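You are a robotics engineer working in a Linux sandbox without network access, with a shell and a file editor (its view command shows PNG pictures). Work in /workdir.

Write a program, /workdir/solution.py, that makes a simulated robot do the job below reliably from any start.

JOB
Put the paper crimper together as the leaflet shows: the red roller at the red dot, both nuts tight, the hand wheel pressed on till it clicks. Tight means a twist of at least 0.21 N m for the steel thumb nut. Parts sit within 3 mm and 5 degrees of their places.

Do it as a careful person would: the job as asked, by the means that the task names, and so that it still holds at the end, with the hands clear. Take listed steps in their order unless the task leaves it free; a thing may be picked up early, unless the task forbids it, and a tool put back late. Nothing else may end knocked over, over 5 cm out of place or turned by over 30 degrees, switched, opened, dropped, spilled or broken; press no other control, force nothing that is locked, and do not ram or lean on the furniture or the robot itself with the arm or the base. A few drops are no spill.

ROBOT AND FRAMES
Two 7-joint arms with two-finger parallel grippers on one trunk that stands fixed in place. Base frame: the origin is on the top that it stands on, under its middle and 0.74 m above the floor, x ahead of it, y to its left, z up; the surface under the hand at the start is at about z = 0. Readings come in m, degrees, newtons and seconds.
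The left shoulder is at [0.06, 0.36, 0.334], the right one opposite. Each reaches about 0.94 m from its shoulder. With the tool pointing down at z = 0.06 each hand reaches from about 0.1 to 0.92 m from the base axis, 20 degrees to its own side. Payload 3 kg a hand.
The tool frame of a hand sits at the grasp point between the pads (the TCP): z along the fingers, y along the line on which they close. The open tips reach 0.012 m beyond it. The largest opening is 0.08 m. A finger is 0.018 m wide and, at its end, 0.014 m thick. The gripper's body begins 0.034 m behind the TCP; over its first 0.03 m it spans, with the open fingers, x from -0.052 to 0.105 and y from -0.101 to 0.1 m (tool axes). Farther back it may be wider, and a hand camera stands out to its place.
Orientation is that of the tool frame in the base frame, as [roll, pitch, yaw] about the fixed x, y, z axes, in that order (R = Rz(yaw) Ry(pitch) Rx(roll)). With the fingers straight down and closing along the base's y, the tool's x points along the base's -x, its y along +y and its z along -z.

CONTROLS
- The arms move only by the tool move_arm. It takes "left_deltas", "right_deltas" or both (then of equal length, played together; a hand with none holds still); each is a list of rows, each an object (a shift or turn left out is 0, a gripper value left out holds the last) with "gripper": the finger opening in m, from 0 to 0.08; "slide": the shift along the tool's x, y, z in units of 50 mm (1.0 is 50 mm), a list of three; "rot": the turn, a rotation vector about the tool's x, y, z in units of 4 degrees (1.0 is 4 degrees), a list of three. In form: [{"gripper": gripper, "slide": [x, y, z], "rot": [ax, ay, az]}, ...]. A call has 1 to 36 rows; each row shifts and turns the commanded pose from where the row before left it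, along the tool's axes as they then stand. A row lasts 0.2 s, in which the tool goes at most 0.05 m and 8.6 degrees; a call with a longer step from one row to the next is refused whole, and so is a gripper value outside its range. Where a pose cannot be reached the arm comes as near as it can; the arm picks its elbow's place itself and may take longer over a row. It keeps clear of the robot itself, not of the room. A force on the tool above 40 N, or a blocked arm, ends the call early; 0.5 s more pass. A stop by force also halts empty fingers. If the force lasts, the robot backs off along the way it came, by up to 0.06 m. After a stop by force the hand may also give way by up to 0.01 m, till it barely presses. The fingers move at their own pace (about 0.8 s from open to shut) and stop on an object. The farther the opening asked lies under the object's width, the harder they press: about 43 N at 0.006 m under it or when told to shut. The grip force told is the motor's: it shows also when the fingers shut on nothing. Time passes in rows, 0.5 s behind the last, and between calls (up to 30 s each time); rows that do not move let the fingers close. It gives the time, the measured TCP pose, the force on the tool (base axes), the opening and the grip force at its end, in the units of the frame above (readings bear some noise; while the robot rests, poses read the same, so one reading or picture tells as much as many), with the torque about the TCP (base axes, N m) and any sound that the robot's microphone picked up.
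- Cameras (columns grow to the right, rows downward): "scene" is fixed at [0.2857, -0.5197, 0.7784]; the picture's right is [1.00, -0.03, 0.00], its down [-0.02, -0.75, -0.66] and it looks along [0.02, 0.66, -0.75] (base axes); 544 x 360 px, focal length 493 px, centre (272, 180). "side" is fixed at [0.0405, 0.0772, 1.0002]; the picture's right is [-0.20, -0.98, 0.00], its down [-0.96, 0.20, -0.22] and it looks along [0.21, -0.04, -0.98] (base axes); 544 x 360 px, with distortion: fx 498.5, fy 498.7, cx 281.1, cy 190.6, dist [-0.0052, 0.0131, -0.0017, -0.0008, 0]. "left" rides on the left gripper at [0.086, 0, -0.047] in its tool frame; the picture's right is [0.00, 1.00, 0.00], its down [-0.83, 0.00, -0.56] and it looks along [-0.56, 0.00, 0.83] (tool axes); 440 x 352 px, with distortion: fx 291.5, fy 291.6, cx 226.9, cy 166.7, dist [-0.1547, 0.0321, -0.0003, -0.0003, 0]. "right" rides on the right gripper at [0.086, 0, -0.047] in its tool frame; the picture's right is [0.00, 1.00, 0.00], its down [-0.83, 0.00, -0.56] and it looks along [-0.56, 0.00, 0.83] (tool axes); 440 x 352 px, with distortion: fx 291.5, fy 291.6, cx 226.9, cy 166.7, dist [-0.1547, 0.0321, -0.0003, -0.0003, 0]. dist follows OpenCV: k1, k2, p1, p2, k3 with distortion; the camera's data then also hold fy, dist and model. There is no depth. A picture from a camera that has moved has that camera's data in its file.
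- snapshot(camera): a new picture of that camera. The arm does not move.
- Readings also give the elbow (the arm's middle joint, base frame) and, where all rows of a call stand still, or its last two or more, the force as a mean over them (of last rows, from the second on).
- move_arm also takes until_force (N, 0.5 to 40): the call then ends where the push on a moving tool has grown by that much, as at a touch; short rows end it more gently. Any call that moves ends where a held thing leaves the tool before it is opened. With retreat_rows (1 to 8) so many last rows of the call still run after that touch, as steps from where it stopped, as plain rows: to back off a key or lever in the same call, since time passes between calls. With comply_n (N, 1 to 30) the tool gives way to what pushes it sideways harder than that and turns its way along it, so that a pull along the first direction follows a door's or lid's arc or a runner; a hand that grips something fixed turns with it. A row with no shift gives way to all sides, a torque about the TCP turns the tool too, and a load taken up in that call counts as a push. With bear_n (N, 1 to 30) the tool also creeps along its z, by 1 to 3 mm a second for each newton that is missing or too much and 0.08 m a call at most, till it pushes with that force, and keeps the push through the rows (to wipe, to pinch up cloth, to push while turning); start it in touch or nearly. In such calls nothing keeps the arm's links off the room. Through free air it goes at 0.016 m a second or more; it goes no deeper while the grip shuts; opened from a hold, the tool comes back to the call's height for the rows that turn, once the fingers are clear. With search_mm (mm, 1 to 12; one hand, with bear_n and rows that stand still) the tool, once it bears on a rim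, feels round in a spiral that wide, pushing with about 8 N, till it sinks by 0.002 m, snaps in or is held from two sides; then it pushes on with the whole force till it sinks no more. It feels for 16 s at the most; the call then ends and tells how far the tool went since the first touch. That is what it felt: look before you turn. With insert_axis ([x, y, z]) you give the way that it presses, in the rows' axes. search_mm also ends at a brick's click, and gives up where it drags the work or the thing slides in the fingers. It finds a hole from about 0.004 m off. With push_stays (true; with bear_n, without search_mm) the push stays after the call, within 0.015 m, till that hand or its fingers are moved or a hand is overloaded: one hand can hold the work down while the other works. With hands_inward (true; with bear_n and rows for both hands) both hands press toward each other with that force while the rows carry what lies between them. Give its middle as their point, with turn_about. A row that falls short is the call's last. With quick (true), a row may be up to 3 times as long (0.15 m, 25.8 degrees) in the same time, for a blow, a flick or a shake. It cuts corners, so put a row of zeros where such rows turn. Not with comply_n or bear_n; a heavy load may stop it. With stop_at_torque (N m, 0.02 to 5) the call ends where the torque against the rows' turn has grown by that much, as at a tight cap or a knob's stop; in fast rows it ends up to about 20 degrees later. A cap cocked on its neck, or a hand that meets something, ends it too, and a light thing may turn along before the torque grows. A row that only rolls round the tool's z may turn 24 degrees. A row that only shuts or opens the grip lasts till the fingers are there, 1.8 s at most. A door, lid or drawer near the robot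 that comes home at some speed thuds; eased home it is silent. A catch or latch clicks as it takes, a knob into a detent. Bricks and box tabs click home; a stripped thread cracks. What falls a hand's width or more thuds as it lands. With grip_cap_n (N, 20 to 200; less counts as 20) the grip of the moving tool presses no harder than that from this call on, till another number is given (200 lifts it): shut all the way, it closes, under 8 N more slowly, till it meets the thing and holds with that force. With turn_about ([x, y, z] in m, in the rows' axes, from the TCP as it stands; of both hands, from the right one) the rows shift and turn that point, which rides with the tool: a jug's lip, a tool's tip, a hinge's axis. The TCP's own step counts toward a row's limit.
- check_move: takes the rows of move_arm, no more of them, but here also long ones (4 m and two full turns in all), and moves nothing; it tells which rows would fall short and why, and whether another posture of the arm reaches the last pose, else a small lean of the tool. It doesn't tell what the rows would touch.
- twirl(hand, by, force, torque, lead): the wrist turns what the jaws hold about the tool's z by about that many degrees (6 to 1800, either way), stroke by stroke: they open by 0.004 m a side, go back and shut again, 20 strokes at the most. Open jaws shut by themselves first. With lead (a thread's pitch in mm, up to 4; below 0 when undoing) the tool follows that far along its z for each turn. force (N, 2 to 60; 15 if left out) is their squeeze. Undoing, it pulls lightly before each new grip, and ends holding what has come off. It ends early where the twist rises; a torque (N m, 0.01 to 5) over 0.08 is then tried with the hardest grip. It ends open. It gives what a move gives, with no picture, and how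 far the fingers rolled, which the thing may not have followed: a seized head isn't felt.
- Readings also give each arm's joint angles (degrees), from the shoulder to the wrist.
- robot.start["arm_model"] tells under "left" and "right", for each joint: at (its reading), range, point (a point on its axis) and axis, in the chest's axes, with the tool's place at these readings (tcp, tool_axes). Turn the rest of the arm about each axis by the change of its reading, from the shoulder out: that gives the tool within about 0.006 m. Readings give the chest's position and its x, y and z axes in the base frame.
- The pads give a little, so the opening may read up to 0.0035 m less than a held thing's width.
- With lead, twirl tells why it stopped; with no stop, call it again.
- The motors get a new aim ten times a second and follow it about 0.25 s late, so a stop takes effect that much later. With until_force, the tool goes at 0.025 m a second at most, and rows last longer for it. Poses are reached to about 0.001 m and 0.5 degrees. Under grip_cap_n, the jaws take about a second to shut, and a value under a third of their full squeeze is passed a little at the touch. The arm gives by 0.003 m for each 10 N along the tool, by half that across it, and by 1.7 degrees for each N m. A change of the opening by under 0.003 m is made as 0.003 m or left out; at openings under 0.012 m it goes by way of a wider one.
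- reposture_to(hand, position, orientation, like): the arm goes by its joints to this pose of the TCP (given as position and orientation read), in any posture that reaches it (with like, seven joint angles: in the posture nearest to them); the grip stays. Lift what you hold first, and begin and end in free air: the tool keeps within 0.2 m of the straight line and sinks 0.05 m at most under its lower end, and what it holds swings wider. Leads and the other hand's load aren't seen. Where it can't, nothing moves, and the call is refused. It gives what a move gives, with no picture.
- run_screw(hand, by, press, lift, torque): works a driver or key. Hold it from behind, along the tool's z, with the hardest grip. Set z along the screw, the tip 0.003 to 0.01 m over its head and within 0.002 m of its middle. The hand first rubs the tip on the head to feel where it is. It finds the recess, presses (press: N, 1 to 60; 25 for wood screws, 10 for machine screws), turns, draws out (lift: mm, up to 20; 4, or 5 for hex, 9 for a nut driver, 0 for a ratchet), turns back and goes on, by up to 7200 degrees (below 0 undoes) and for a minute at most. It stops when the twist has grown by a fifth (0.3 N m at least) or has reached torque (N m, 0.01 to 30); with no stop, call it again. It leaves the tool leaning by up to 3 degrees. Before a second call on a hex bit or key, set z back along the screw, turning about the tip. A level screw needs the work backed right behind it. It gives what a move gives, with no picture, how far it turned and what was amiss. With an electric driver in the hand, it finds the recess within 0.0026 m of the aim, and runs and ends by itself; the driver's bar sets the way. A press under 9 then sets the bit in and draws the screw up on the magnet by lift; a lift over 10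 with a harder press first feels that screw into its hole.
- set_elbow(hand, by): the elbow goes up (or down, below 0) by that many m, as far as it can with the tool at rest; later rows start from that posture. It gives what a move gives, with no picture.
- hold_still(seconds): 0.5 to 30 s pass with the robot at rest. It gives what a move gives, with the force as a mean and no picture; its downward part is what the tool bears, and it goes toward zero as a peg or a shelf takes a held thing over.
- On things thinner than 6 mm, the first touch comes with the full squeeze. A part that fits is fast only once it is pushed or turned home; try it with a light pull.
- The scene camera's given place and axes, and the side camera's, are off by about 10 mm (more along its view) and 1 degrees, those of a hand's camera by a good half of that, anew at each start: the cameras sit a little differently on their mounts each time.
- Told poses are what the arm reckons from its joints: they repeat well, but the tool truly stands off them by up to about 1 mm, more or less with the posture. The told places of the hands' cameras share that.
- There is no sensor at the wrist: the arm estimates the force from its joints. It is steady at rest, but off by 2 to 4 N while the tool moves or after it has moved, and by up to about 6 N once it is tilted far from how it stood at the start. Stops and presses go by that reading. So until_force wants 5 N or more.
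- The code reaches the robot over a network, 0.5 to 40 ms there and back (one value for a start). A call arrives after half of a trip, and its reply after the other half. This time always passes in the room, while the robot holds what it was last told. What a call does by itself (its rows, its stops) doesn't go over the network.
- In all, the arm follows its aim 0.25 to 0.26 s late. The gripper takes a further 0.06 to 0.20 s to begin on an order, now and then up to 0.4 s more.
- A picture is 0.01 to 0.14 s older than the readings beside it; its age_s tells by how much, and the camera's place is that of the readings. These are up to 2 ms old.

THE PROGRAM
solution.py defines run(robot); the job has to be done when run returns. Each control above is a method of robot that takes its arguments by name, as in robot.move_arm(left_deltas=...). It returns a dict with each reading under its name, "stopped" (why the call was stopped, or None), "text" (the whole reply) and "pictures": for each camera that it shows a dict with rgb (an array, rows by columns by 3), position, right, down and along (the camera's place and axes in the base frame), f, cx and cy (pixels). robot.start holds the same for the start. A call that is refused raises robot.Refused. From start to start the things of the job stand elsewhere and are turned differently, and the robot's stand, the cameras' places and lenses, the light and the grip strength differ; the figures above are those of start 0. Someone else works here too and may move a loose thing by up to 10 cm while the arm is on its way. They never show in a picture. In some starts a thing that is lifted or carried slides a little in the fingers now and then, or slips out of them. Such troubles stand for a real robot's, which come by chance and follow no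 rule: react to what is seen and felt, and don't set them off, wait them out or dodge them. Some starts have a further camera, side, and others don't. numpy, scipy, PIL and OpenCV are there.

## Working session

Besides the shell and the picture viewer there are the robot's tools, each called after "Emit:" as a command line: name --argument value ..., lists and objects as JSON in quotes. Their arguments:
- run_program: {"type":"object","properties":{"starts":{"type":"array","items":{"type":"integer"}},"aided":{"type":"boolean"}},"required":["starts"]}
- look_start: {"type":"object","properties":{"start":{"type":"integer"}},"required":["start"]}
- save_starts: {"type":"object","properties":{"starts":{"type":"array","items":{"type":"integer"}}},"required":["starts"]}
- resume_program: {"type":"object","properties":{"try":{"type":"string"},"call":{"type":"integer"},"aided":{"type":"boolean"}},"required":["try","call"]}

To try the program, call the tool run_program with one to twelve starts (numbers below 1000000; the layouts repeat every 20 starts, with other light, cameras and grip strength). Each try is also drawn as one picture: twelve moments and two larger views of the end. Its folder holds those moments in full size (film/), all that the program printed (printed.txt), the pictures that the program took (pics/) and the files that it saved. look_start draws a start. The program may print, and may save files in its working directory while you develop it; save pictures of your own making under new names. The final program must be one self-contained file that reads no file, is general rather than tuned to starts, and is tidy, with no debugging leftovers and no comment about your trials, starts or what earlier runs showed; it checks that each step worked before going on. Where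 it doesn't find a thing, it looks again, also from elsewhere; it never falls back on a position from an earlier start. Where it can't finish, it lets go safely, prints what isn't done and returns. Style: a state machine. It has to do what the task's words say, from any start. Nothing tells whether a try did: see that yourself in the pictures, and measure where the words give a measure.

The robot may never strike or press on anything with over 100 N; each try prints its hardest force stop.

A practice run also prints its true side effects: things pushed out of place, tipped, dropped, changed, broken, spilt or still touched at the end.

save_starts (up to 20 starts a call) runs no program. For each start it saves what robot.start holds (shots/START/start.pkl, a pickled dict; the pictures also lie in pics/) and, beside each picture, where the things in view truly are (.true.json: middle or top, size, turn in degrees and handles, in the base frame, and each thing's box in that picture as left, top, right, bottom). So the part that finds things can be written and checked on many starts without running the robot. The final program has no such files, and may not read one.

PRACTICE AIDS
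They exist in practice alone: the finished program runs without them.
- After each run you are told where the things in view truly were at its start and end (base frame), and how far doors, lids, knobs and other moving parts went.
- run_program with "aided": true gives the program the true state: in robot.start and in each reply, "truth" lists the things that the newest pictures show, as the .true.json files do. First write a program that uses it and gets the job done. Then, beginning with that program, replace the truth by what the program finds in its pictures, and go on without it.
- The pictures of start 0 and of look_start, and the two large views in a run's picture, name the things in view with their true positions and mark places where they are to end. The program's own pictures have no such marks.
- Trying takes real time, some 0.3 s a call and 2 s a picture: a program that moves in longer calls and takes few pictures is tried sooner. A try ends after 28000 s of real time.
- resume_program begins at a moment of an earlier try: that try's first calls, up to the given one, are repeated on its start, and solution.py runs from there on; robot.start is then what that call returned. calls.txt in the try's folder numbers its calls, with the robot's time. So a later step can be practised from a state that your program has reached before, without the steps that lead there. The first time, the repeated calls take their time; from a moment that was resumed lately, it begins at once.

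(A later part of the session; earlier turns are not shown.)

```bash
cd /workdir && cat src/40* src/45* src/50* src/60*
```

```text
# ---------------------------------------------------------------- the arms

# Balls that cover an arm, as (along the link, along its joint's axis, 0, radius):
# three behind the tool, seven back from the wrist, three at the elbow, eight from the shoulder.
LINKS = MM * np.array([(-160, 0, 0, 50), (-200, 0, 0, 50), (-250, 0, 0, 50),
                       (0, 0, 0, 55), (0, -75, 0, 58), (-60, -85, 0, 42), (-120, -75, 0, 45), (-180, -35, 0, 55),
                       (-250, 0, 0, 62), (-320, 0, 0, 62), (0, -55, 0, 62), (0, 0, 0, 62), (0, 55, 0, 62),
                       (100, 0, 0, 64), (170, 0, 0, 64), (240, 0, 0, 64), (0, -65, 0, 68), (0, 65, 0, 68),
                       (-100, 0, 0, 75), (-200, 0, 0, 70), (-300, 0, 0, 85)])


class Chain:
    """The joints of one arm: where its links are, and which angles reach a pose."""

    def __init__(self, model, chest):
        self.rest = np.array(model["at"], float)
        self.low, self.high = np.array(model["range"], float).T
        self.middle = (self.low + self.high) / 2
        self.points = chest.place(model["point"])
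        self.axes = unit(np.array(model["axis"], float) @ chest.R.T)
        self.tool = Pose(chest.place(model["tcp"]),
                         Rotation.from_matrix(chest.R @ np.array(model["tool_axes"]).T).as_matrix())
        self.lines = np.dstack([np.c_[self.points, np.ones(7)], np.c_[self.axes, np.zeros(7)]])
        self.twists = np.zeros((7, 4, 4))
        self.twists[:, :3] = np.dstack([np.cross(np.eye(3), self.axes[:, None]), np.cross(self.points, self.axes)])

    def forward(self, q):
        """The tool's pose, with a point on each joint's axis and that axis."""
        angles = np.radians(q - self.rest)[:, None, None]
        turns = np.eye(4) + np.sin(angles) * self.twists + (1 - np.cos(angles)) * (self.twists @ self.twists)
        frames = np.array(list(itertools.accumulate(turns, np.matmul)))[:, :3]
        lines = frames @ self.lines
        return Pose(frames[-1, :, 3], frames[-1, :, :3]) @ self.tool, lines[..., 0], lines[..., 1]

    def reach(self, q, goal, free=slice(None)):
        """The least change of the free joints that brings the tool to goal, or None."""
        q = np.array(q, float)
        for _ in range(12):
            tool, points, axes = self.forward(q)
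            error = np.concatenate([goal.p - tool.p, rotvec_of(goal.R @ tool.R.T)])
            if np.abs(error).max() < 3e-4:
                return q
            (a, b, c), (x, y, z) = axes.T, (tool.p - points).T
            J = np.array([b * z - c * y, c * x - a * z, a * y - b * x, a, b, c])[:, free]
            step = np.degrees(J.T @ np.linalg.solve(J @ J.T + 1e-4 * np.eye(6), error))
            q[free] += step * min(1.0, 25.0 / np.abs(step).max())
        return None

    def room_to_limits(self, q):
        return min((q - self.low).min(), (self.high - q).min())

    def follow(self, q, poses, margin):
        """The postures that go through some poses from q on, if all keep that margin to the joints' limits."""
        way = []
        for pose in poses:
            q = self.reach(q, pose)
            if q is None or self.room_to_limits(q) < margin:
                return None
            way.append(q)
        return way

    def posture(self, goal, swivel):
        """The elbow-up posture for goal with the third joint at swivel, or None."""
        shoulder = self.points[0]
        azimuth = bearing(goal.p - 0.2 * goal.axis - shoulder) * np.sign(self.axes[0, 2])
        q = np.array([azimuth - swivel, 0.0, swivel, 130.0, 0.0, 50.0, 0.0])
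        tool, _, axes = self.forward(q)
        q[6] = math.degrees(rotvec_of(swing(goal.axis, tool.axis) @ goal.R @ tool.R.T) @ axes[6])
        q = self.reach(q, goal, [0, 1, 3, 4, 5, 6])
        if q is not None:
            q[6] = self.middle[6] + wrap(q[6] - self.middle[6])
        return q

    def balls(self, q):
        """The tool's pose, and balls (x, y, z, radius) that cover the arm."""
        tool, points, axes = self.forward(q)
        shoulder, elbow, wrist = points[[0, 3, 5]]
        upper, along = axes[2] * np.sign(axes[2] @ (elbow - shoulder)), axes[4] * np.sign(axes[4] @ (wrist - elbow))
        balls = LINKS.copy()
        balls[:, :3] = (np.repeat([tool.p, wrist, elbow, shoulder], (3, 7, 3, 8), 0)
                        + LINKS[:, :1] * np.repeat([tool.axis, along, along, upper, Z], (3, 7, 3, 5, 3), 0)
                        + LINKS[:, 1:2] * np.repeat([axes[5], axes[3], axes[1]], (10, 3, 8), 0))
        return tool, balls


class Setback(Exception):
    """A step did not go as planned."""


class Arm:
    """One arm with its hand and its camera."""

    def __init__(self, robot, name):
        start = robot.start
        self.robot, self.name = robot, name
        self.chain = Chain(start["arm_model"][name],
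                           Pose(np.array(start["chest position"]), np.array(start["chest axes"]).T))
        self.mount = Mount()
        self.twin = None
        place, yaw, swivel = PARKING[name]
        self.parked = self.chain.posture(Pose(np.array(place), tool_axes(yaw)), swivel)
        self.parked_balls = self.chain.balls(self.parked)[1]
        self.home = self.chain.posture(Pose(np.array([0.36, place[1] / 3, 0.36]), DOWN), swivel)
        self.failed = []
        self.heard = ""
        self.take(start)

    def shuns(self, tool):
        """Whether the arm has failed at about this pose before."""
        return any(distance < 15 * MM and angle < 14 for distance, angle in map(tool.apart, self.failed))

    def take(self, reply, asked=None):
        """Notes the readings. The next rows start at the measured place, in the orientation last asked for."""
        self.tool = Pose(np.array(reply[f"{self.name}_position"]),
                         Rotation.from_euler("xyz", reply[f"{self.name}_orientation"], degrees=True).as_matrix())
        self.q = np.array(reply[f"{self.name}_joint angles"])
        self.opening = reply[f"{self.name}_gripper_width"]
        self.moment = np.array(reply[f"{self.name}_moment"])
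        self.stopped = reply.get("stopped")
        self.heard += str(reply.get("heard") or "")
        self.aim = Pose(self.tool.p, asked.R) if asked and asked.apart(self.tool)[1] < 1.0 else self.tool

    def rows(self, goal, stride, sweep=8.0):
        """The rows of a straight way to the goal."""
        distance, angle = self.aim.apart(goal)
        count = max(1, math.ceil(distance / stride), math.ceil(angle / sweep))
        way = [self.aim.toward(goal, i / count) for i in range(count + 1)]
        steps = [here.inverse() @ there for here, there in itertools.pairwise(way)]
        return [{"slide": (step.p / 0.05).tolist(), "rot": (np.degrees(rotvec_of(step.R)) / 4).tolist()}
                for step in steps]

    def play(self, rows, asked=None, **options):
        self.take(self.robot.move_arm(**{f"{self.name}_deltas": rows}, **options), asked)

    def feel(self, goal, stride, sweep=8.0, **options):
        """Goes toward the goal till something stops the hand; tells whether something did."""
        rows = self.rows(goal, stride, sweep)
        for first in range(0, len(rows), 34):
            self.play(rows[first:first + 34] + [{}] * (first + 34 >= len(rows)), goal, **options)
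            if self.stopped:
                return True
        return False

    def move(self, goal, stride=0.045, **options):
        """Goes to the goal, which must be free."""
        if self.feel(goal, stride, **options) or self.tool.apart(goal)[0] > 6 * MM:
            raise Setback(f"the {self.name} hand did not arrive ({self.stopped or 'it fell short'})")

    def grip(self, opening):
        self.play([{"gripper": float(np.clip(opening, 0.0, 0.08))}], self.aim, grip_cap_n=200)

    def twirl(self, turns, pitch, torque, opening):
        """Screws on what is between the jaws, then opens them and rolls the wrist back to where it was.

        Gives the turns made, and whether something stopped them.
        """
        wrist = self.q[6]
        reply = self.robot.twirl(hand=self.name, by=360 * turns, lead=pitch / MM, torque=torque)
        self.take(reply)
        self.grip(opening)
        roll = (wrist - self.q[6]) * np.sign(self.chain.axes[6] @ self.chain.tool.axis)
        count = 1 + int(abs(roll) / 15)
        self.play([{"rot": [0.0, 0.0, roll / count / 4]}] * count)
        return abs(reply.get("fingers rolled", 0.0)) / 360, bool(reply.get("stopped"))

    def swing_to(self, goal, q):
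        """Goes to the goal by the joints, in the posture nearest to q; tells whether the controller found a way."""
        try:
            self.take(self.robot.reposture_to(hand=self.name, position=goal.p.tolist(),
                                              orientation=roll_pitch_yaw(goal.R), like=q.tolist()))
        except self.robot.Refused:
            return False
        if self.stopped:
            raise Setback(f"the {self.name} arm was stopped on its way ({self.stopped})")
        return True

    def glide(self, goal):
        """Goes straight to the goal if the controller can follow all the way, and tells whether it can."""
        if self.aim.apart(goal)[0] > 3 * MM:
            if not self.can_reach(goal):
                return False
            self.move(goal)
        return True

    def look(self):
        picture = self.robot.snapshot(camera=self.name)["pictures"][self.name]
        return View(picture, self.mount, self.tool, self.opening)

    def can_reach(self, goal):
        """Asks the controller whether the hand would get to the goal in a straight line."""
        reply = self.robot.check_move(**{f"{self.name}_deltas": self.rows(goal, 0.03)})
        return not any("fall short" in key for key in reply)


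# ---------------------------------------------------------------- keeping clear

HAND = MM * np.array([((-24, -103, -65), (24, 103, -34)), ((-33, -103, -110), (33, 103, -65)),
                      ((-25, -106, -145), (25, 100, -100)), ((-45, -45, -210), (45, 45, -100)),
                      ((-53, -17, -80), (-24, 17, -38)), ((20, -6, -100), (80, 6, -60)),
                      ((66, -14, -78), (108, 14, -40))], float)
HAND_CORNERS = np.vstack([box_corners(box) for box in HAND])
TIP_CORNERS = box_corners(finger_boxes(0.0)[0])
STAND = np.array([(0, 0, 0.03, 0.075), (0, 0, 0.09, 0.085)] + [(0, 0, z, 0.03) for z in np.arange(0.18, 1.0, 0.04)])
OUTER_LINKS = 13
FAR = 20 * MM           # gaps are told up to this
VOXEL = 1.25 * MM


def box_gap(boxes, columns, radii=0.0):
    """The least distance between some boxes and some balls, whose middles are given as columns."""
    beyond = np.maximum(np.maximum(boxes[:, 0, :, None] - columns, columns - boxes[:, 1, :, None]), 0)
    return (np.sqrt((beyond * beyond).sum(1)) - radii).min(initial=1.0)


@cache
def hand_field():
    """The distances to the hand on a grid around it, with the grid's first corner."""
    low, high = HAND_CORNERS.min(0) - FAR - VOXEL, HAND_CORNERS.max(0) + FAR + 2 * VOXEL
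    ticks = np.ix_(*(np.arange(a, b, VOXEL, np.float32) for a, b in zip(low, high)))
    squares = (sum(np.float32(tick - tick.clip(a, b)) ** 2 for tick, a, b in zip(ticks, *box)) for box in HAND)
    return np.sqrt(reduce(np.minimum, squares)), low


def ball_gap(balls, others):
    return (cdist(balls[:, :3], others[:, :3]) - balls[:, 3:] - others[:, 3]).min()


def hand_to_balls(tool, balls):
    return box_gap(HAND, tool.local(balls[:, :3]).T, balls[:, 3])


def shortfall(room, least, ample):
    """A cost that is 0 with ample room, 3 with the least that will do, and endless below."""
    return math.inf if room < least else 3 * max(0.0, (ample - room) / (ample - least)) ** 2


def raised(tool, load, level):
    """The pose straight above tool at which hand and load are all above that level."""
    lowest = tool.place(np.vstack([HAND_CORNERS, TIP_CORNERS, load]))[:, 2].min()
    return tool.shifted(max(0.0, level - lowest) * Z)


class Surroundings:
    """All that an arm must keep clear of: the table, the walls, things and the rest of the robot.

    The backdrop is the part of it that never changes.
    """

    def __init__(self, points, walls, backdrop=None):
        self.points, self.walls = points, walls
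        self.backdrop = backdrop or self
        self.patches, self.hints = {}, {}

    @cached_property
    def tree(self):
        return cKDTree(self.points, balanced_tree=False, compact_nodes=False)

    def bounds_gap(self, points, radii=0.0):
        return min((points[:, 2] - radii).min(), ((self.walls - points[:, :2]).min(1) - radii).min())

    def patch(self, place, reach, thinning=1):
        """As columns, the points within reach of a place, and some more."""
        key = (reach, thinning, *(round(value / 0.02) for value in place.tolist()))
        if key not in self.patches:
            points = self.points[::thinning]
            near = cdist([0.02 * np.array(key[2:])], points)[0] < reach + FAR + 0.018
            self.patches[key] = np.ascontiguousarray(points[near].T)
        return self.patches[key]

    def finger_gap(self, tool, opening):
        columns = self.patch(tool.p - 0.02 * tool.axis, round(opening / 2 + 0.04, 2))
        columns = tool.R.T @ columns - (tool.p @ tool.R)[:, None]
        return min(FAR, box_gap(finger_boxes(round(opening, 4)), columns.compress(abs(columns[0]) < 0.011 + FAR, 1)))

    def hand_gap(self, tool, thinning=1):
        distances, corner = hand_field()
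        cells = tool.R.T / VOXEL @ self.patch(tool.p - 0.1 * tool.axis, 0.13, thinning)
        cells -= ((tool.p @ tool.R + corner) / VOXEL - 0.5)[:, None]
        gap = distances.take(np.ravel_multi_index(cells.astype(int), distances.shape, "clip")).min(initial=FAR)
        return gap if thinning > 1 else min(gap, self.bounds_gap(tool.place(HAND_CORNERS)))

    def load_gap(self, points):
        """The room around a thing that is carried."""
        return self.tree.query(points[::3], distance_upper_bound=0.05)[0].min(initial=1.0)

    def arm_gap(self, arm, q):
        """The room around an arm's links, and between that arm and the rest of the robot."""
        tool, balls = arm.chain.balls(q)
        links, own = balls[:OUTER_LINKS], balls[OUTER_LINKS:]
        twin = arm.twin.parked_balls
        to_robot = min(ball_gap(links, STAND), ball_gap(links, twin), hand_to_balls(tool, twin))
        return min((self.tree.query(links[:, :3], distance_upper_bound=0.1)[0] - links[:, 3]).min(),
                   self.bounds_gap(links[:, :3], links[:, 3]), (to_robot - ROBOT_GAP) / 2,
                   ball_gap(links[:5], own), hand_to_balls(tool, own), hand_to_balls(tool, STAND) - 4 * MM)

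    def posture(self, arm, tool, swivel, least=4 * MM):
        """The cost of a pose for an arm that has to rise from there, and its joint angles."""
        chain, q = arm.chain, arm.chain.posture(tool, swivel)
        if q is None or q[3] < STRETCHED or chain.room_to_limits(q) < 3:
            return math.inf, None
        rise = np.clip(TRAVEL_LEVEL + 2 * DRIVE.half - tool.p[2], 0.0, TRAVEL_LEVEL)
        shares = (0, 0.4, 0.7, 1) if q[3] > FOLDED else (0, 1)
        way = chain.follow(q, [tool.shifted(share * rise * Z) for share in shares], 1.5)
        if way is None:
            return math.inf, None
        strain = abs(swivel) / 150 + max(0, 60 - q[3]) / 40 + max(0, abs(q[6] - chain.middle[6]) - 100) / 80
        return (strain + shortfall(min(self.arm_gap(arm, step) for step in way), least, 30 * MM)
                + shortfall(min(map(chain.room_to_limits, way)), 1.5, 20)), q

    def hint(self, arm, tool):
        """A hopeful guess of that cost and the best swivel, the same for all poses near this one."""
        key = (arm.name, *(round(value) for value in (tool.p / 0.025).tolist() + (tool.axis * 7).tolist()))
        hints = self.backdrop.hints
        if key not in hints:
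            sample = Pose(0.025 * np.array(key[1:4]), swing(-Z, np.array(key[4:], float)) @ DOWN)
            hints[key] = (math.inf, 0)
            for swivel in SWIVELS:
                if abs(swivel) / 150 < hints[key][0]:
                    hints[key] = min(hints[key], (self.backdrop.posture(arm, sample, swivel, -8 * MM)[0], swivel))
        return hints[key]


# ---------------------------------------------------------------- travelling

def room_at(arm, q, load, around):
    """The least room around the arm, its hand and its load in a posture."""
    tool = arm.chain.forward(q)[0]
    return min(around.hand_gap(tool), around.finger_gap(tool, arm.opening), around.load_gap(tool.place(load)),
               2 * around.arm_gap(arm, q) + 8 * MM)


def way_is_clear(arm, postures, load, around, room):
    """Whether straight joint motions through these postures have that room, or as much as at the two ends."""
    gaps = [room_at(arm, q, load, around) for start, end in itertools.pairwise(postures)
            for q in np.linspace(start, end, 2 + round(np.abs(end - start).max() / 7))]
    return min(gaps) >= min(room, gaps[0] - 2 * MM, gaps[-1] - 2 * MM)


def way_out(tool, load, extra, inward):
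    """Three poses: over tool at the travelling level, higher by extra, and then further in toward the open middle."""
    high = raised(tool, load, TRAVEL_LEVEL + extra)
    across = (OPEN_MIDDLE - tool.p) * (1, 1, 0)
    return [raised(tool, load, TRAVEL_LEVEL), high, high.shifted(min(inward, flat(across)) * unit(across))]


def travel(arm, goal, q, around, load=NO_POINTS):
    """Rises, and swings over the bench to above the goal, whose joint angles are q."""
    for room, homes, (extra, inward) in itertools.product((12 * MM, 5 * MM), ([], [arm.home]), DETOURS):
        out, back = way_out(arm.aim, load, extra, inward), way_out(goal, load, extra, inward)
        leaving, coming = arm.chain.follow(arm.q, out, -20), arm.chain.follow(q, back, 0)
        if not (leaving and coming and way_is_clear(arm, leaving + homes + coming[::-1], load, around, room)):
            continue
        if not (arm.glide(out[1]) and arm.glide(out[2])):
            continue
        if np.abs(arm.q - leaving[-1]).max() > 8 and not way_is_clear(arm, [arm.q, *homes, coming[-1]], load, around, room):
            continue
        if all(arm.swing_to(arm.chain.forward(home)[0], home) for home in homes):
            if arm.swing_to(back[2], coming[-1]) and arm.glide(back[1]):
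                return
    arm.failed.append(goal)
    raise Setback(f"the {arm.name} arm finds no clear way")


def descend(arm, stance, height):
    """Comes straight down to that height over a stance, if the controller can follow all the way."""
    if not arm.can_reach(stance.tool):
        arm.failed.append(stance.tool)
        raise Setback(f"the {arm.name} arm cannot get down there")
    if arm.tool.p[2] > stance.tool.p[2] + height:
        arm.move(stance.tool.shifted(height * Z), 0.03)
```

```bash
cd /workdir && cat src/55* src/70*
```

```text
# ---------------------------------------------------------------- choosing a grasp

# Where a round part may be held: the height and the radius of a band in mm, and a cost.
BANDS = {BUSH: [(3.5, 10.4, 0), (1, 10.4, 1)], NUT: [(3.5, 13.7, 0), (1, 13.7, 1)], WHEEL: [(7.5, 25.5, 0), (4, 25.5, 1)],
         SLEEVE: [(33, 8.8, 0), (23, 8.8, 0.5)],
         DRIVE: [(44, 4, 0), (19, 15, 1), (7, 15, 1.3)], IDLER: [(46, 4, 0), (26, 15, 1), (14, 15, 1.3)]}
# Where between the pads it may lie: how far toward the tips and how far across them in mm, and a cost.
SPOTS = [(depth, aside, depth / 15 + abs(aside) / 4 + (depth > 9) * 0.5)
         for depth in (3, 6, 8.5, 10.5) for aside in (0, -3.5, 3.5)]
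SLIGHT = 0.15           # a gain in cost that is not worth a search


@dataclass
class Hold:
    """A way to hold a thing: its pose in the tool frame, and those of its poses on the bench that look alike.

    The shutting fingers draw it to their middle by sway, and may then stand off its width by play.
    """

    pose: Pose
    width: float
    starts: "Goals"
    cost: float
    sway: float = 0.0
    play: float = 3 * MM


class Goals:
    """Poses that a thing may have, each given with a cost."""

    def __init__(self, pairs):
        self.poses = [pose for pose, _ in pairs]
        self.costs = np.array([cost for _, cost in pairs])
        self.heights = np.array([pose.p[2] for pose in self.poses])
        self.ups = np.array([pose.R[2] for pose in self.poses]).reshape(-1, 3)

    def candidates(self, hold, around, sway=0.0):
        """Those of the poses at which the hand stays off the table, cheapest first; a leaning hand costs."""
        grasp = hold.pose.shifted(sway * Y).inverse()
        room = self.heights + np.minimum((self.ups @ grasp.place(TIP_CORNERS).T).min(1) - 1.2 * MM,
                                         (self.ups @ grasp.place(HAND_CORNERS).T).min(1) - 2.5 * MM)
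        costs = self.costs + np.degrees(np.arccos(np.clip(-self.ups @ grasp.axis, -1, 1))) / 45
        return [Candidate(self.poses[i], grasp, hold.width + 2 * abs(sway), around, costs[i])
                for i in np.argsort(costs.round(3), kind="stable") if room[i] > 0]


@dataclass
class Candidate:
    """A thing's pose and the hand's pose in its frame. The room around them is worked out when asked for."""

    thing: Pose
    grasp: Pose
    width: float
    around: Surroundings
    cost: float

    @cached_property
    def tool(self):
        return self.thing @ self.grasp

    @cached_property
    def fingers(self):
        """The cost of opening the fingers here, and how far they are best opened."""
        options = []
        for cost, gap in ((0.0, 7 * MM), (0.4, 4 * MM), (1.2, 2 * MM)):
            opening = min(max(self.width + 2 * gap, 14 * MM), 0.08)
            options.append((cost + shortfall(self.around.finger_gap(self.tool, opening), 1.2 * MM, 5 * MM) / 2, opening))
            if options[-1][0] < 0.4:
                break
        return min(options)

    @cached_property
    def crowding(self):
        """The cost of what is near the hand and its fingers."""
        if self.around.hand_gap(self.tool, thinning=13) < 2.5 * MM:
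            return math.inf
        cost = shortfall(self.around.hand_gap(self.tool), 2.5 * MM, 14 * MM)
        return cost + self.fingers[0] if cost < math.inf else cost

    @cached_property
    def open_above(self):
        tools = (self.tool.shifted(rise * Z) for rise in (0.01, 0.03, 0.055, 0.085, 0.12))
        return all(self.around.hand_gap(tool) > 2 * MM and self.around.finger_gap(tool, self.fingers[1]) > MM
                   for tool in tools)


@dataclass
class Stance:
    """An arm with a thing in a certain pose: how far its hand opens there, its joint angles and their cost."""

    thing: Pose
    tool: Pose
    opening: float
    q: np.ndarray
    cost: float


@dataclass
class Plan:
    """How one arm takes a thing and where it puts it."""

    thing: Thing
    arm: Arm
    hold: Hold
    pick: Stance
    put: Stance
    cost: float


def upright(thing):
    return thing.tilt < 3


def around_the_axis(place, tilt=0.0, step=10, cost=0.0):
    """The poses at a place that lean by tilt, toward all sides, each with that cost."""
    return [(Pose(place, about(Z, yaw) @ about(Y, tilt)), cost) for yaw in range(0, 360, step)]


def plate_holds(thing):
    """The ways to hold the plate across its width, with the fingertips just over its underside."""
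    starts = Goals([(Pose(thing.pose.p, thing.pose.R @ about(Z, yaw)), 0.0) for yaw in (0, 180)])
    holds = []
    for along, pitch in itertools.product(range(-65, 66, 13), range(-40, 25, 5)):
        R = tool_axes(0, pitch)
        height = 1.5 * MM - thing.shape.half - (TIP_CORNERS @ R[2]).min()
        holds.append(Hold(Pose(np.array([along * MM, 0, height]), R).inverse(), 2 * thing.shape.boxes[0, 1, 1],
                          starts, abs(along) / 40 + abs(pitch) / 30))
    return holds


def round_holds(thing):
    """The ways to hold a round part square to its axis."""
    shape, pose = thing.shape, thing.pose
    if abs(pose.axis[2]) > 0.998:
        tilt = round(thing.tilt / 180) * 180
        leans = [(tilt, Goals(around_the_axis(pose.p, tilt)))]
    else:
        ends = [pose.axis, -pose.axis] if shape in (SLEEVE, IDLER) and thing.tilt > 60 else [pose.axis]
        leans = [(side * angle_between(axis, Z), bearing(side * axis)) for axis in ends for side in (1, -1)]
        leans = [(lean, Goals([(Pose(pose.p, about(Z, yaw) @ about(Y, lean)), 0.0)])) for lean, yaw in leans]
    holds = []
    for pitch, (lean, starts) in itertools.product(range(-64, 33, 8 if upright(thing) else 4), leans):
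        R = tool_axes(0, pitch).T @ about(Y, lean)
        holds += [Hold(Pose((depth * Z + aside * X - height * R[:, 2]) * MM, R), 2 * radius * MM, starts, extra + cost)
                  for (height, radius, extra), (depth, aside, cost) in itertools.product(BANDS[shape], SPOTS)
                  if radius > 5 or abs(wrap(lean + pitch)) < 20]
    return holds


def square_holds(thing):
    """The ways to hold a thing so that its pose in the hand is known."""
    return round_holds(thing) if thing.shape.is_round else plate_holds(thing)


def straight_holds(thing):
    """The square holds that have the thing's axis on the tool's."""
    return [hold for hold in square_holds(thing) if hold.pose.axis[2] < -0.999 and abs(hold.pose.p[0]) < MM]


def rough_holds(thing):
    """The ways to get hold of a thing that is hemmed in; it may shift as the fingers shut."""
    shape, holds = thing.shape, []
    start = Pose(thing.pose.p, about(Z, bearing(thing.pose.axis)) @ about(Y, thing.tilt))
    starts = Goals([(start, 0.0)])
    if shape in (DRIVE, IDLER) and abs(thing.tilt - 90) < 10:
        _, _, bottom, top, _ = shape.rounds[1]
        for pitch, side in itertools.product(range(-30, 21, 10), (90, -90)):
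            R = tool_axes(bearing(start.axis) + side, pitch).T @ start.R
            holds.append(Hold(Pose(18 * MM * Z - (bottom + top) / 2 * R[:, 2], R), top - bottom, starts, 1.0))
    if shape.is_small and abs(start.axis[2]) < 0.998:
        for pitch, yaw in itertools.product(range(-40, 21, 10), range(0, 360, 10)):
            R = tool_axes(yaw, pitch).T @ start.R
            across = shape.skin @ R[1]
            middle = (across.max() + across.min()) / 2
            holds += [Hold(Pose((depth * Z + aside * X) * MM - middle * Y, R), np.ptp(across), starts, cost, play=9 * MM)
                      for depth, aside, cost in SPOTS]
    elif not (shape.is_round and upright(thing)):
        holds += [replace(hold, cost=hold.cost + 1, sway=side * min(0.02, 0.035 - hold.width / 2))
                  for hold in square_holds(thing) if hold.cost < 2 for side in (1, -1)]
    return holds


def best_stance(arm, candidates, limit=math.inf):
    """The cheapest of the candidates that the arm reaches and can rise from, if it costs under limit."""
    best = None
    for option in candidates:
        if option.cost >= limit:
            break
        cost = option.cost + option.crowding
        if cost >= limit:
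            continue
        guess, swivel = option.around.hint(arm, option.tool)
        if cost + guess >= limit or arm.shuns(option.tool) or not option.open_above:
            continue
        effort, q = option.around.posture(arm, option.tool, swivel)
        if cost + effort < limit:
            best, limit = Stance(option.thing, option.tool, option.fingers[1], q, cost + effort), cost + effort - SLIGHT
    return best


def plan_move(thing, holds, goals, arms, around, limit=DEAR, enough=0.0):
    """The best plan to take a thing and bring it to one of the goals, or None; arms maps each arm to a cost.

    With goals None, only the taking is planned. The search ends with the first plan that is good enough.
    """
    options = []
    for hold in holds if goals is None or goals.poses else ():
        picks = hold.starts.candidates(hold, around, hold.sway) if hold.cost < limit else []
        puts = goals.candidates(hold, around) if goals and picks else []
        if picks and (puts or not goals):
            options.append((hold.cost + picks[0].cost + (puts[0].cost if goals else 0.0), hold, picks, puts))
    best = None
    for least, hold, picks, puts in sorted(options, key=lambda option: option[0]):
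        if least >= limit or best and limit < least + enough:
            break
        if box_gap(HAND, hold.pose.place(thing.shape.skin).T) < 3 * MM:
            continue
        if hold.sway:
            picks = [pick for pick in picks if around.load_gap(thing.skin - hold.sway * pick.tool.R[:, 1]) > 2 * MM]
        for arm, extra in arms.items():
            pick = best_stance(arm, picks, limit - extra - hold.cost - (puts[0].cost if goals else 0.0))
            if pick is None:
                continue
            cost = hold.cost + extra + pick.cost
            put = best_stance(arm, puts, limit - cost)
            if put or not goals:
                best = Plan(thing, arm, hold, pick, put, cost + (put.cost if put else 0.0))
                limit = best.cost - SLIGHT
    return best


# ---------------------------------------------------------------- what is known of the bench

@dataclass(frozen=True)
class Seat:
    """The place of a part in the crimper: x along the base and the height of its middle, in mm.

    A part that has to be fastened first comes to rest higher by slack.
    """

    label: str
    shape: Shape
    x: float
    height: float
    slack: float = 0.0


# The leaflet's steps in their order; within a step the order is free.
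STEPS = [[Seat("lower bush", BUSH, x, 19) for x in (-15.5, 15.5)],
         [Seat("red roller", DRIVE, -15.5, 69)],
         [Seat("idle roller", IDLER, 15.5, 62)],
         [Seat("sleeve", SLEEVE, x, 58) for x in (-66, 66)],
         [Seat("plate", PLATE, 0, 103)],
         [Seat("upper bush", BUSH, x, 109) for x in (-15.5, 15.5)],
         [Seat("thumb nut", NUT, x, 117, 7.3) for x in (-66, 66)],
         [Seat("hand wheel", WHEEL, -15.5, 132.9, 1.2)]]
SEATS = [seat for step in STEPS for seat in step]


def level_gaps(points, others):
    """For each point the distance to the nearest of the others, seen from above."""
    return cKDTree(others[:, :2]).query(points[:, :2])[0]


class Bench:
    """The things on the bench, as far as the pictures have shown them."""

    def __init__(self):
        self.things = []
        self.base = None
        self.dot_seen = False
        self.clutter = NO_POINTS
        self.walls = np.array(NEAREST_WALLS)
        self.backdrop = None
        self.refuted = []

    def others(self, *left_out):
        return [thing for thing in self.things if thing not in left_out]

    def loose(self, shape=None):
        return [thing for thing in self.things if thing.shape in KIT and not thing.fixed and shape in (None, thing.shape)]

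    def around(self, things=None):
        skins = [thing.skin for thing in (self.things if things is None else things)]
        return Surroundings(np.vstack([self.clutter, *skins]), self.walls, self.backdrop)

    def seated(self, seat):
        """The part as it is to sit in the crimper."""
        place = self.base.pose.place(seat.x * MM * X) * (1, 1, 0) + seat.height * MM * Z
        return Thing(seat.shape, Pose(place, self.base.pose.R), fixed=True, score=1.0)

    def occupant(self, seat):
        place = self.seated(seat).pose.p
        return next((thing for thing in self.things if thing.fixed and thing.shape is seat.shape
                     and np.linalg.norm(thing.pose.p - place) < 0.01), None)

    def open_seats(self):
        """The seats that are still empty in the first step that has any."""
        return next(filter(None, ([seat for seat in step if not self.occupant(seat)] for step in STEPS)), [])

    def learn(self, views):
        """Finds what stands fast, and from that how the cameras sit. Tells whether the base was found."""
        mounts = list(dict.fromkeys(view.mount for view in views))
        for mount in mounts:
            mount.grey = np.median([view.table_colour() for view in views if view.mount is mount], axis=0)
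        bases = guess_slabs(views, BASE)
        slabs = bases + guess_slabs(views, PLATE, bases) + guess_slabs(views, BLOCK, (), 2)
        for mount in mounts:
            trial = [replace(slab) for slab in slabs]
            fit(trial, [on_floor(slab) for slab in trial], [view for view in views if view.mount is mount], trial,
                (12, 8, 5, 3, 2, 1.5, 1, 1), mount)
        fit(trial, [on_floor(slab) for slab in trial], views, trial)
        for slab in trial:
            slab.score = agreement(slab, views, trial)
        if not bases or trial[0].score < BELIEVED:
            return False
        self.base = replace(trial[0], fixed=True)
        self.things = [self.base] + [slab for slab in trial[1:] if slab.score > BELIEVED]
        leaflet = find_leaflet(views, self.base, self.things)
        self.things.append(leaflet)
        self.walls = np.array([leaflet.skin[:, 0].max() + 5 * MM, find_wall(views, self.things)])
        self.backdrop = Surroundings(leaflet.skin, self.walls)
        return True

    def check(self, views):
        """Fits the loose things that the pictures show, and forgets those that are gone. Gives these."""
        gone = []
        for thing in [thing for thing in self.things if not thing.fixed]:
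            others = self.others(thing)
            clear = [view for view in views if shown(thing, view, others)]
            if not clear:
                continue
            trial, clear = replace(thing), best_views(thing, clear, others, 5)
            fit([trial], [on_floor(trial)], clear, others)
            score = likeness(trial, clear, others)
            if score < SUSPECTED / 2 or score < SUSPECTED and agreement(trial, clear, others) < SUSPECTED:
                gone.append(thing)
            elif len(clear) > 2:
                thing.pose = trial.pose
        self.things = self.others(*gone)
        return [thing for thing in gone if thing.score > BELIEVED]

    def check_crimper(self, views):
        """Forgets the seated parts that have left their seats, and takes in those that have fallen into theirs."""
        for thing in filter(None, map(self.occupant, SEATS)):
            clear = [view for view in views if shown(thing, view, self.things)]
            if len(clear) > 2 and seating(thing, clear, self.things) < SUSPECTED / 2:
                self.things.remove(thing)
        for seat in self.open_seats():
            part = self.seated(seat)
            part = Thing(part.shape, part.pose.shifted(seat.slack * MM * Z), fixed=not seat.slack)
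            part.score = seating(part, views, self.things)
            if part.score > BELIEVED and self.missing(part.shape) and not overlaps(part, self.loose()):
                self.things.append(part)

    def missing(self, shape):
        return {BLOCK: 2, **KIT}[shape] - sum(thing.shape is shape and thing.score > BELIEVED for thing in self.things)

    def complete(self, views):
        """Looks for the red dot and for the parts that are not known yet, or only suspected."""
        self.things = [thing for thing in self.things if thing.fixed or thing.score > BELIEVED]
        for shape in filter(self.missing, (BLOCK, *KIT)):
            refuted = [other.pose.p for other in self.refuted if other.shape is shape]
            found = [thing for thing in find_parts(views, shape, self.things, self.missing(shape) + len(refuted))
                     if thing.score > SURE or all(flat(place - thing.pose.p) > 0.012 for place in refuted)]
            self.things += found[:self.missing(shape)]
        for sleeve in self.loose(SLEEVE):
            peg = replace(resting(PEG, sleeve.pose.p, sleeve.foot), fixed=True)
            if upright(sleeve) and sleeve.foot > 0.02 and not overlaps_peg(peg, self.things):
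                self.things.append(peg)
        self.look_for_dot(views)

    def refute(self, things):
        """Forgets some things, and takes nothing at their places for such a part again unless it is sure."""
        self.things = self.others(*things)
        self.refuted += things

    def look_for_dot(self, views):
        side = None if self.dot_seen else find_dot(views, self.base, self.things)
        if side == 1:
            self.base.pose = Pose(self.base.pose.p, self.base.pose.R @ about(Z, 180))
        self.dot_seen = self.dot_seen or side is not None

    def resting_on(self, thing):
        """The loose parts that lie on the thing."""
        return [other for other in self.loose() if other is not thing and other.foot > thing.pose.p[2]
                and level_gaps(other.skin, thing.skin).min() < 3 * MM]

    def blocking(self, seat):
        """The loose parts that are in the way of a seat's part."""
        part = self.seated(seat)
        return [other for other in self.loose()
                if other.top > part.foot and level_gaps(other.skin, part.skin).min() < 2 * MM]

    def free_places(self, thing, count=8):
        """Some places on the bare table with much room around them, neither at the crimper nor far off."""
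        places = GRID[::6, ::6].reshape(-1, 3)
        taken = np.vstack([self.clutter, *[other.skin for other in self.others(thing)]])
        room = np.minimum(level_gaps(places, taken), (self.walls - places[:, :2]).min(1) - 0.1)
        room = np.minimum(room, np.minimum(level_gaps(places, self.base.skin) - 0.04, places[:, 0] - 0.14))
        room[np.linalg.norm(places - self.base.pose.p, axis=1) > 0.33] = 0.0
        worth = np.minimum(room, 0.08) - 0.08 * np.linalg.norm(places - thing.pose.p, axis=1)
        worth[room < np.linalg.norm(thing.shape.skin[:, :2], axis=1).max() + 0.012] = -np.inf
        chosen = []
        while len(chosen) < count and worth.max() > -np.inf:
            chosen.append(places[worth.argmax()])
            worth[np.linalg.norm(places - chosen[-1], axis=1) < 0.08] = -np.inf
        return chosen


def overlaps_peg(peg, things):
    return any(thing.shape is PEG and flat(thing.pose.p - peg.pose.p) < 0.01 for thing in things)


def seating(thing, views, others):
    """From 0 to 1: how well the pictures show the thing at its pose, within what a seat allows."""
    trial, views = replace(thing), best_views(thing, views, others, 5)
    others = [other for other in others if other is not thing]
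    fit([trial], [freedom(np.eye(3) * 1.5 * MM, [X, Y])], views, others)
    return likeness(trial, views, others) if trial.pose.apart(thing.pose)[0] < 3 * MM else 0.0


def sag(thing, view):
    """How far a held thing has slid down in the fingers, by the picture of that hand's camera."""
    drops, across = np.arange(-2, 12, 0.5) * MM, view.tool.R[:, 1]
    match = [max(agreement(replace(thing, pose=thing.pose.shifted(aside * MM * across - drop * Z)), [view])
                 for aside in (-0.5, 0, 0.5)) for drop in drops]
    return drops[np.argmax(match)] if max(match) > np.median(match) + 0.08 else 0.0
```

```bash
cd /workdir && cat src/75*
```

```text
# ---------------------------------------------------------------- deciding what to do next

@dataclass
class Errand:
    """A plan with its purpose: to bring a part to a seat or, without one, to lay it down elsewhere."""

    plan: Plan
    seat: Seat = None


def seat_goals(bench, seat):
    pose = bench.seated(seat).pose.shifted(seat.slack * MM * Z)
    if seat.shape.is_round:
        return around_the_axis(pose.p)
    return [(Pose(pose.p, pose.R @ about(Z, yaw)), 0.0) for yaw in (0, 180)]


def table_goals(bench, thing, tilts):
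    """The poses on the free places of the table with one of the tilts; each of these has a cost."""
    goals = []
    for (rank, place), (tilt, cost) in itertools.product(enumerate(bench.free_places(thing)), tilts):
        middle = resting(thing.shape, place, 0.0, tilt).pose.p
        for side in (1, -1) if tilt % 180 else (1,):
            goals += around_the_axis(middle, side * tilt, 45, cost + 0.15 * rank)
    return goals


def settled(shape, pose):
    """A part as it comes to lie when it is let go on the table in a pose."""
    tilt = angle_between(pose.axis, Z)
    if not shape.is_small:
        return Thing(shape, pose)
    return resting(shape, pose.p, 0.0, min(shape.tilts, key=lambda rest: abs(rest - tilt)), bearing(pose.axis))


def plan_seating(bench, thing, seats, arms, things, limit=DEAR):
    """The errand that brings a part straight to one of the seats among these things, or None."""
    seats = [seat for seat in seats if not set(bench.blocking(seat)) & set(things)]
    if not seats or thing.shape.is_small and not upright(thing) or set(bench.resting_on(thing)) & set(things):
        return None
    holds = straight_holds(thing) if thing.shape is NUT else square_holds(thing)
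    goals = Goals([goal for seat in seats for goal in seat_goals(bench, seat)])
    plan = plan_move(thing, holds, goals, arms, bench.around(things), limit, enough=1.5)
    return plan and Errand(plan, min(seats, key=lambda seat: flat(bench.seated(seat).pose.p - plan.put.thing.p)))


def turning_tilts(thing):
    """The tilts at which to let go of a part so that it comes to lie nearer to upright, each with a cost."""
    if thing.tilt > 120:
        return [(90, 0.0), (97, 0.2), (104, 0.6), (110, 2.0)]
    return [(0, 0.0), (7, 0.3), (14, 0.8), (21, 2.5)] if thing.shape.is_small and not upright(thing) else []


def outlook(bench, thing, arms, things):
    """What the next move of a part will cost: turning it, or else seating it."""
    if tilts := turning_tilts(thing):
        holds, goals = square_holds(thing), table_goals(bench, thing, tilts)
    else:
        holds = straight_holds(thing) if thing.shape is NUT else square_holds(thing)
        goals = [goal for seat in SEATS if seat.shape is thing.shape and not bench.occupant(seat)
                 for goal in seat_goals(bench, seat)]
    plan = plan_move(thing, holds, Goals(goals), dict.fromkeys(arms, 0.0), bench.around(things), enough=2.5)
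    return plan.cost if plan else DEAR


def plan_laying(bench, thing, arms, things, tries=6):
    """The errand that lays a part on a free place, as near to upright as the hand can turn it, or None.

    Of some tries, that one is taken which is cheapest together with the move after it.
    """
    if set(bench.resting_on(thing)) & set(things):
        return None
    around, as_it_lies = bench.around(things), [(0 if upright(thing) else thing.tilt, 0.0)]
    for family, tilts in ((square_holds, turning_tilts(thing)), (square_holds, as_it_lies), (rough_holds, as_it_lies)):
        holds, goals, best = family(thing), table_goals(bench, thing, tilts), (math.inf, None)
        for _ in range(tries):
            plan = plan_move(thing, holds, Goals(goals), arms, around, enough=2.5)
            if plan is None:
                break
            then = settled(thing.shape, plan.put.thing)
            cost = outlook(bench, then, arms, things) if tries > 1 else 0.0
            best = min(best, (plan.cost + cost, plan), key=lambda pair: pair[0])
            if cost < AWKWARD:
                break
            goals = [(pose, cost) for pose, cost in goals
                     if flat(pose.p - then.pose.p) > MM or not upright(then) and (pose.axis * then.pose.axis)[:2].sum() < 0.2]
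        if best[1]:
            return Errand(best[1])
    return None


def grasp_cost(bench, thing, arms, things):
    """What it costs to take a part from among these things."""
    plan = plan_move(thing, square_holds(thing), None, dict.fromkeys(arms, 0.0), bench.around(things), 2 * AWKWARD, 2.0)
    return plan.cost if plan else 2 * AWKWARD


def later_trouble(bench, thing, seats, arms):
    """What it will cost to take a part once these seats are filled, if that is more than it does now."""
    if level_gaps(thing.skin, bench.base.skin).min() > 0.11:
        return 0.0
    standing = bench.others(*bench.loose())
    later = grasp_cost(bench, thing, arms, standing + [bench.seated(seat) for seat in seats])
    return later if later > AWKWARD / 2 and grasp_cost(bench, thing, arms, standing) < later - 1 else 0.0


def plan_clearing(bench, places, is_freed, arms, *spared):
    """The errand that lays aside a loose part near the places without which is_freed holds, or None."""
    def distance(other):
        return level_gaps(other.skin, np.array(places)).min()

    near = sorted((other for other in bench.loose() if other not in spared and distance(other) < 0.15), key=distance)
    if not near or not is_freed(bench.others(*spared, *near)):
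        return None
    culprits = (other for other in near if is_freed(bench.others(*spared, other)))
    return first(plan_laying(bench, other, arms, bench.others(other)) for other in itertools.chain(culprits, near))


def plan_rescue(bench, thing, arms):
    """The errand that lays a part aside or, where that cannot be done yet, one that is in its way."""
    return (plan_laying(bench, thing, arms, bench.others(thing))
            or plan_clearing(bench, [thing.pose.p], lambda things: plan_laying(bench, thing, arms, things, 1), arms, thing))


def first(results):
    return next(filter(None, results), None)


def next_errand(bench, seats, arms):
    """What brings the present step on, or None. Parts that the step would shut in are taken out first."""
    parts = bench.loose(seats[0].shape)
    errand = first(plan_rescue(bench, thing, arms) for thing in bench.loose()
                   if thing not in parts and later_trouble(bench, thing, seats, arms) > AWKWARD)
    if errand:
        return errand
    urgency, limit = dict.fromkeys(parts, 0.0), math.inf
    if len(parts) > len(seats):
        urgency = {thing: later_trouble(bench, thing, SEATS[:7], arms) + 5 * (thing.foot > 5 * MM) for thing in parts}
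    for thing in sorted(parts, key=lambda part: -urgency[part]):
        if better := plan_seating(bench, thing, seats, arms, bench.others(thing), min(DEAR, limit + urgency[thing])):
            errand, limit = better, better.plan.cost - urgency[thing] - 1.0
    places = [bench.seated(seat).pose.p for seat in seats]
    return (errand
            or first(plan_clearing(bench, [thing.pose.p, *places],
                                   lambda things: plan_seating(bench, thing, seats, arms, things), arms, thing)
                     for thing in parts)
            or first(plan_rescue(bench, thing, arms) for thing in sorted(parts, key=lambda part: part.tilt)))


def viewpoints(bench, thing, arm, count=3):
    """Stances from which the arm's camera sees the thing from near and from different sides."""
    around, others, points = bench.around(), bench.others(thing), thing.skin[::5]
    options = []
    for yaw in range(0, 360, 30):
        tools = [Pose(thing.pose.p * (1, 1, 0) + (thing.top + rise) * Z - 0.2 * rise * heading(yaw), tool_axes(yaw))
                 for rise in (0.08, 0.12, 0.17)]
        candidates = [Candidate(thing.pose, thing.pose.inverse() @ tool, arm.opening, around,
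                                rank / 2 + 8 * behind(points, tool.place(CAMERA), others, thing).mean())
                      for rank, tool in enumerate(tools)
                      if min(around.hand_gap(tool), around.finger_gap(tool, arm.opening)) > 0.015]
        options += filter(None, [best_stance(arm, sorted(candidates, key=lambda option: option.cost), 8.0)])
    chosen = []
    for stance in sorted(options, key=lambda stance: stance.cost):
        if all(stance.tool.apart(other.tool)[1] > 80 for other in chosen):
            chosen.append(stance)
    return sorted(chosen[:count], key=lambda stance: stance.q[6])
```

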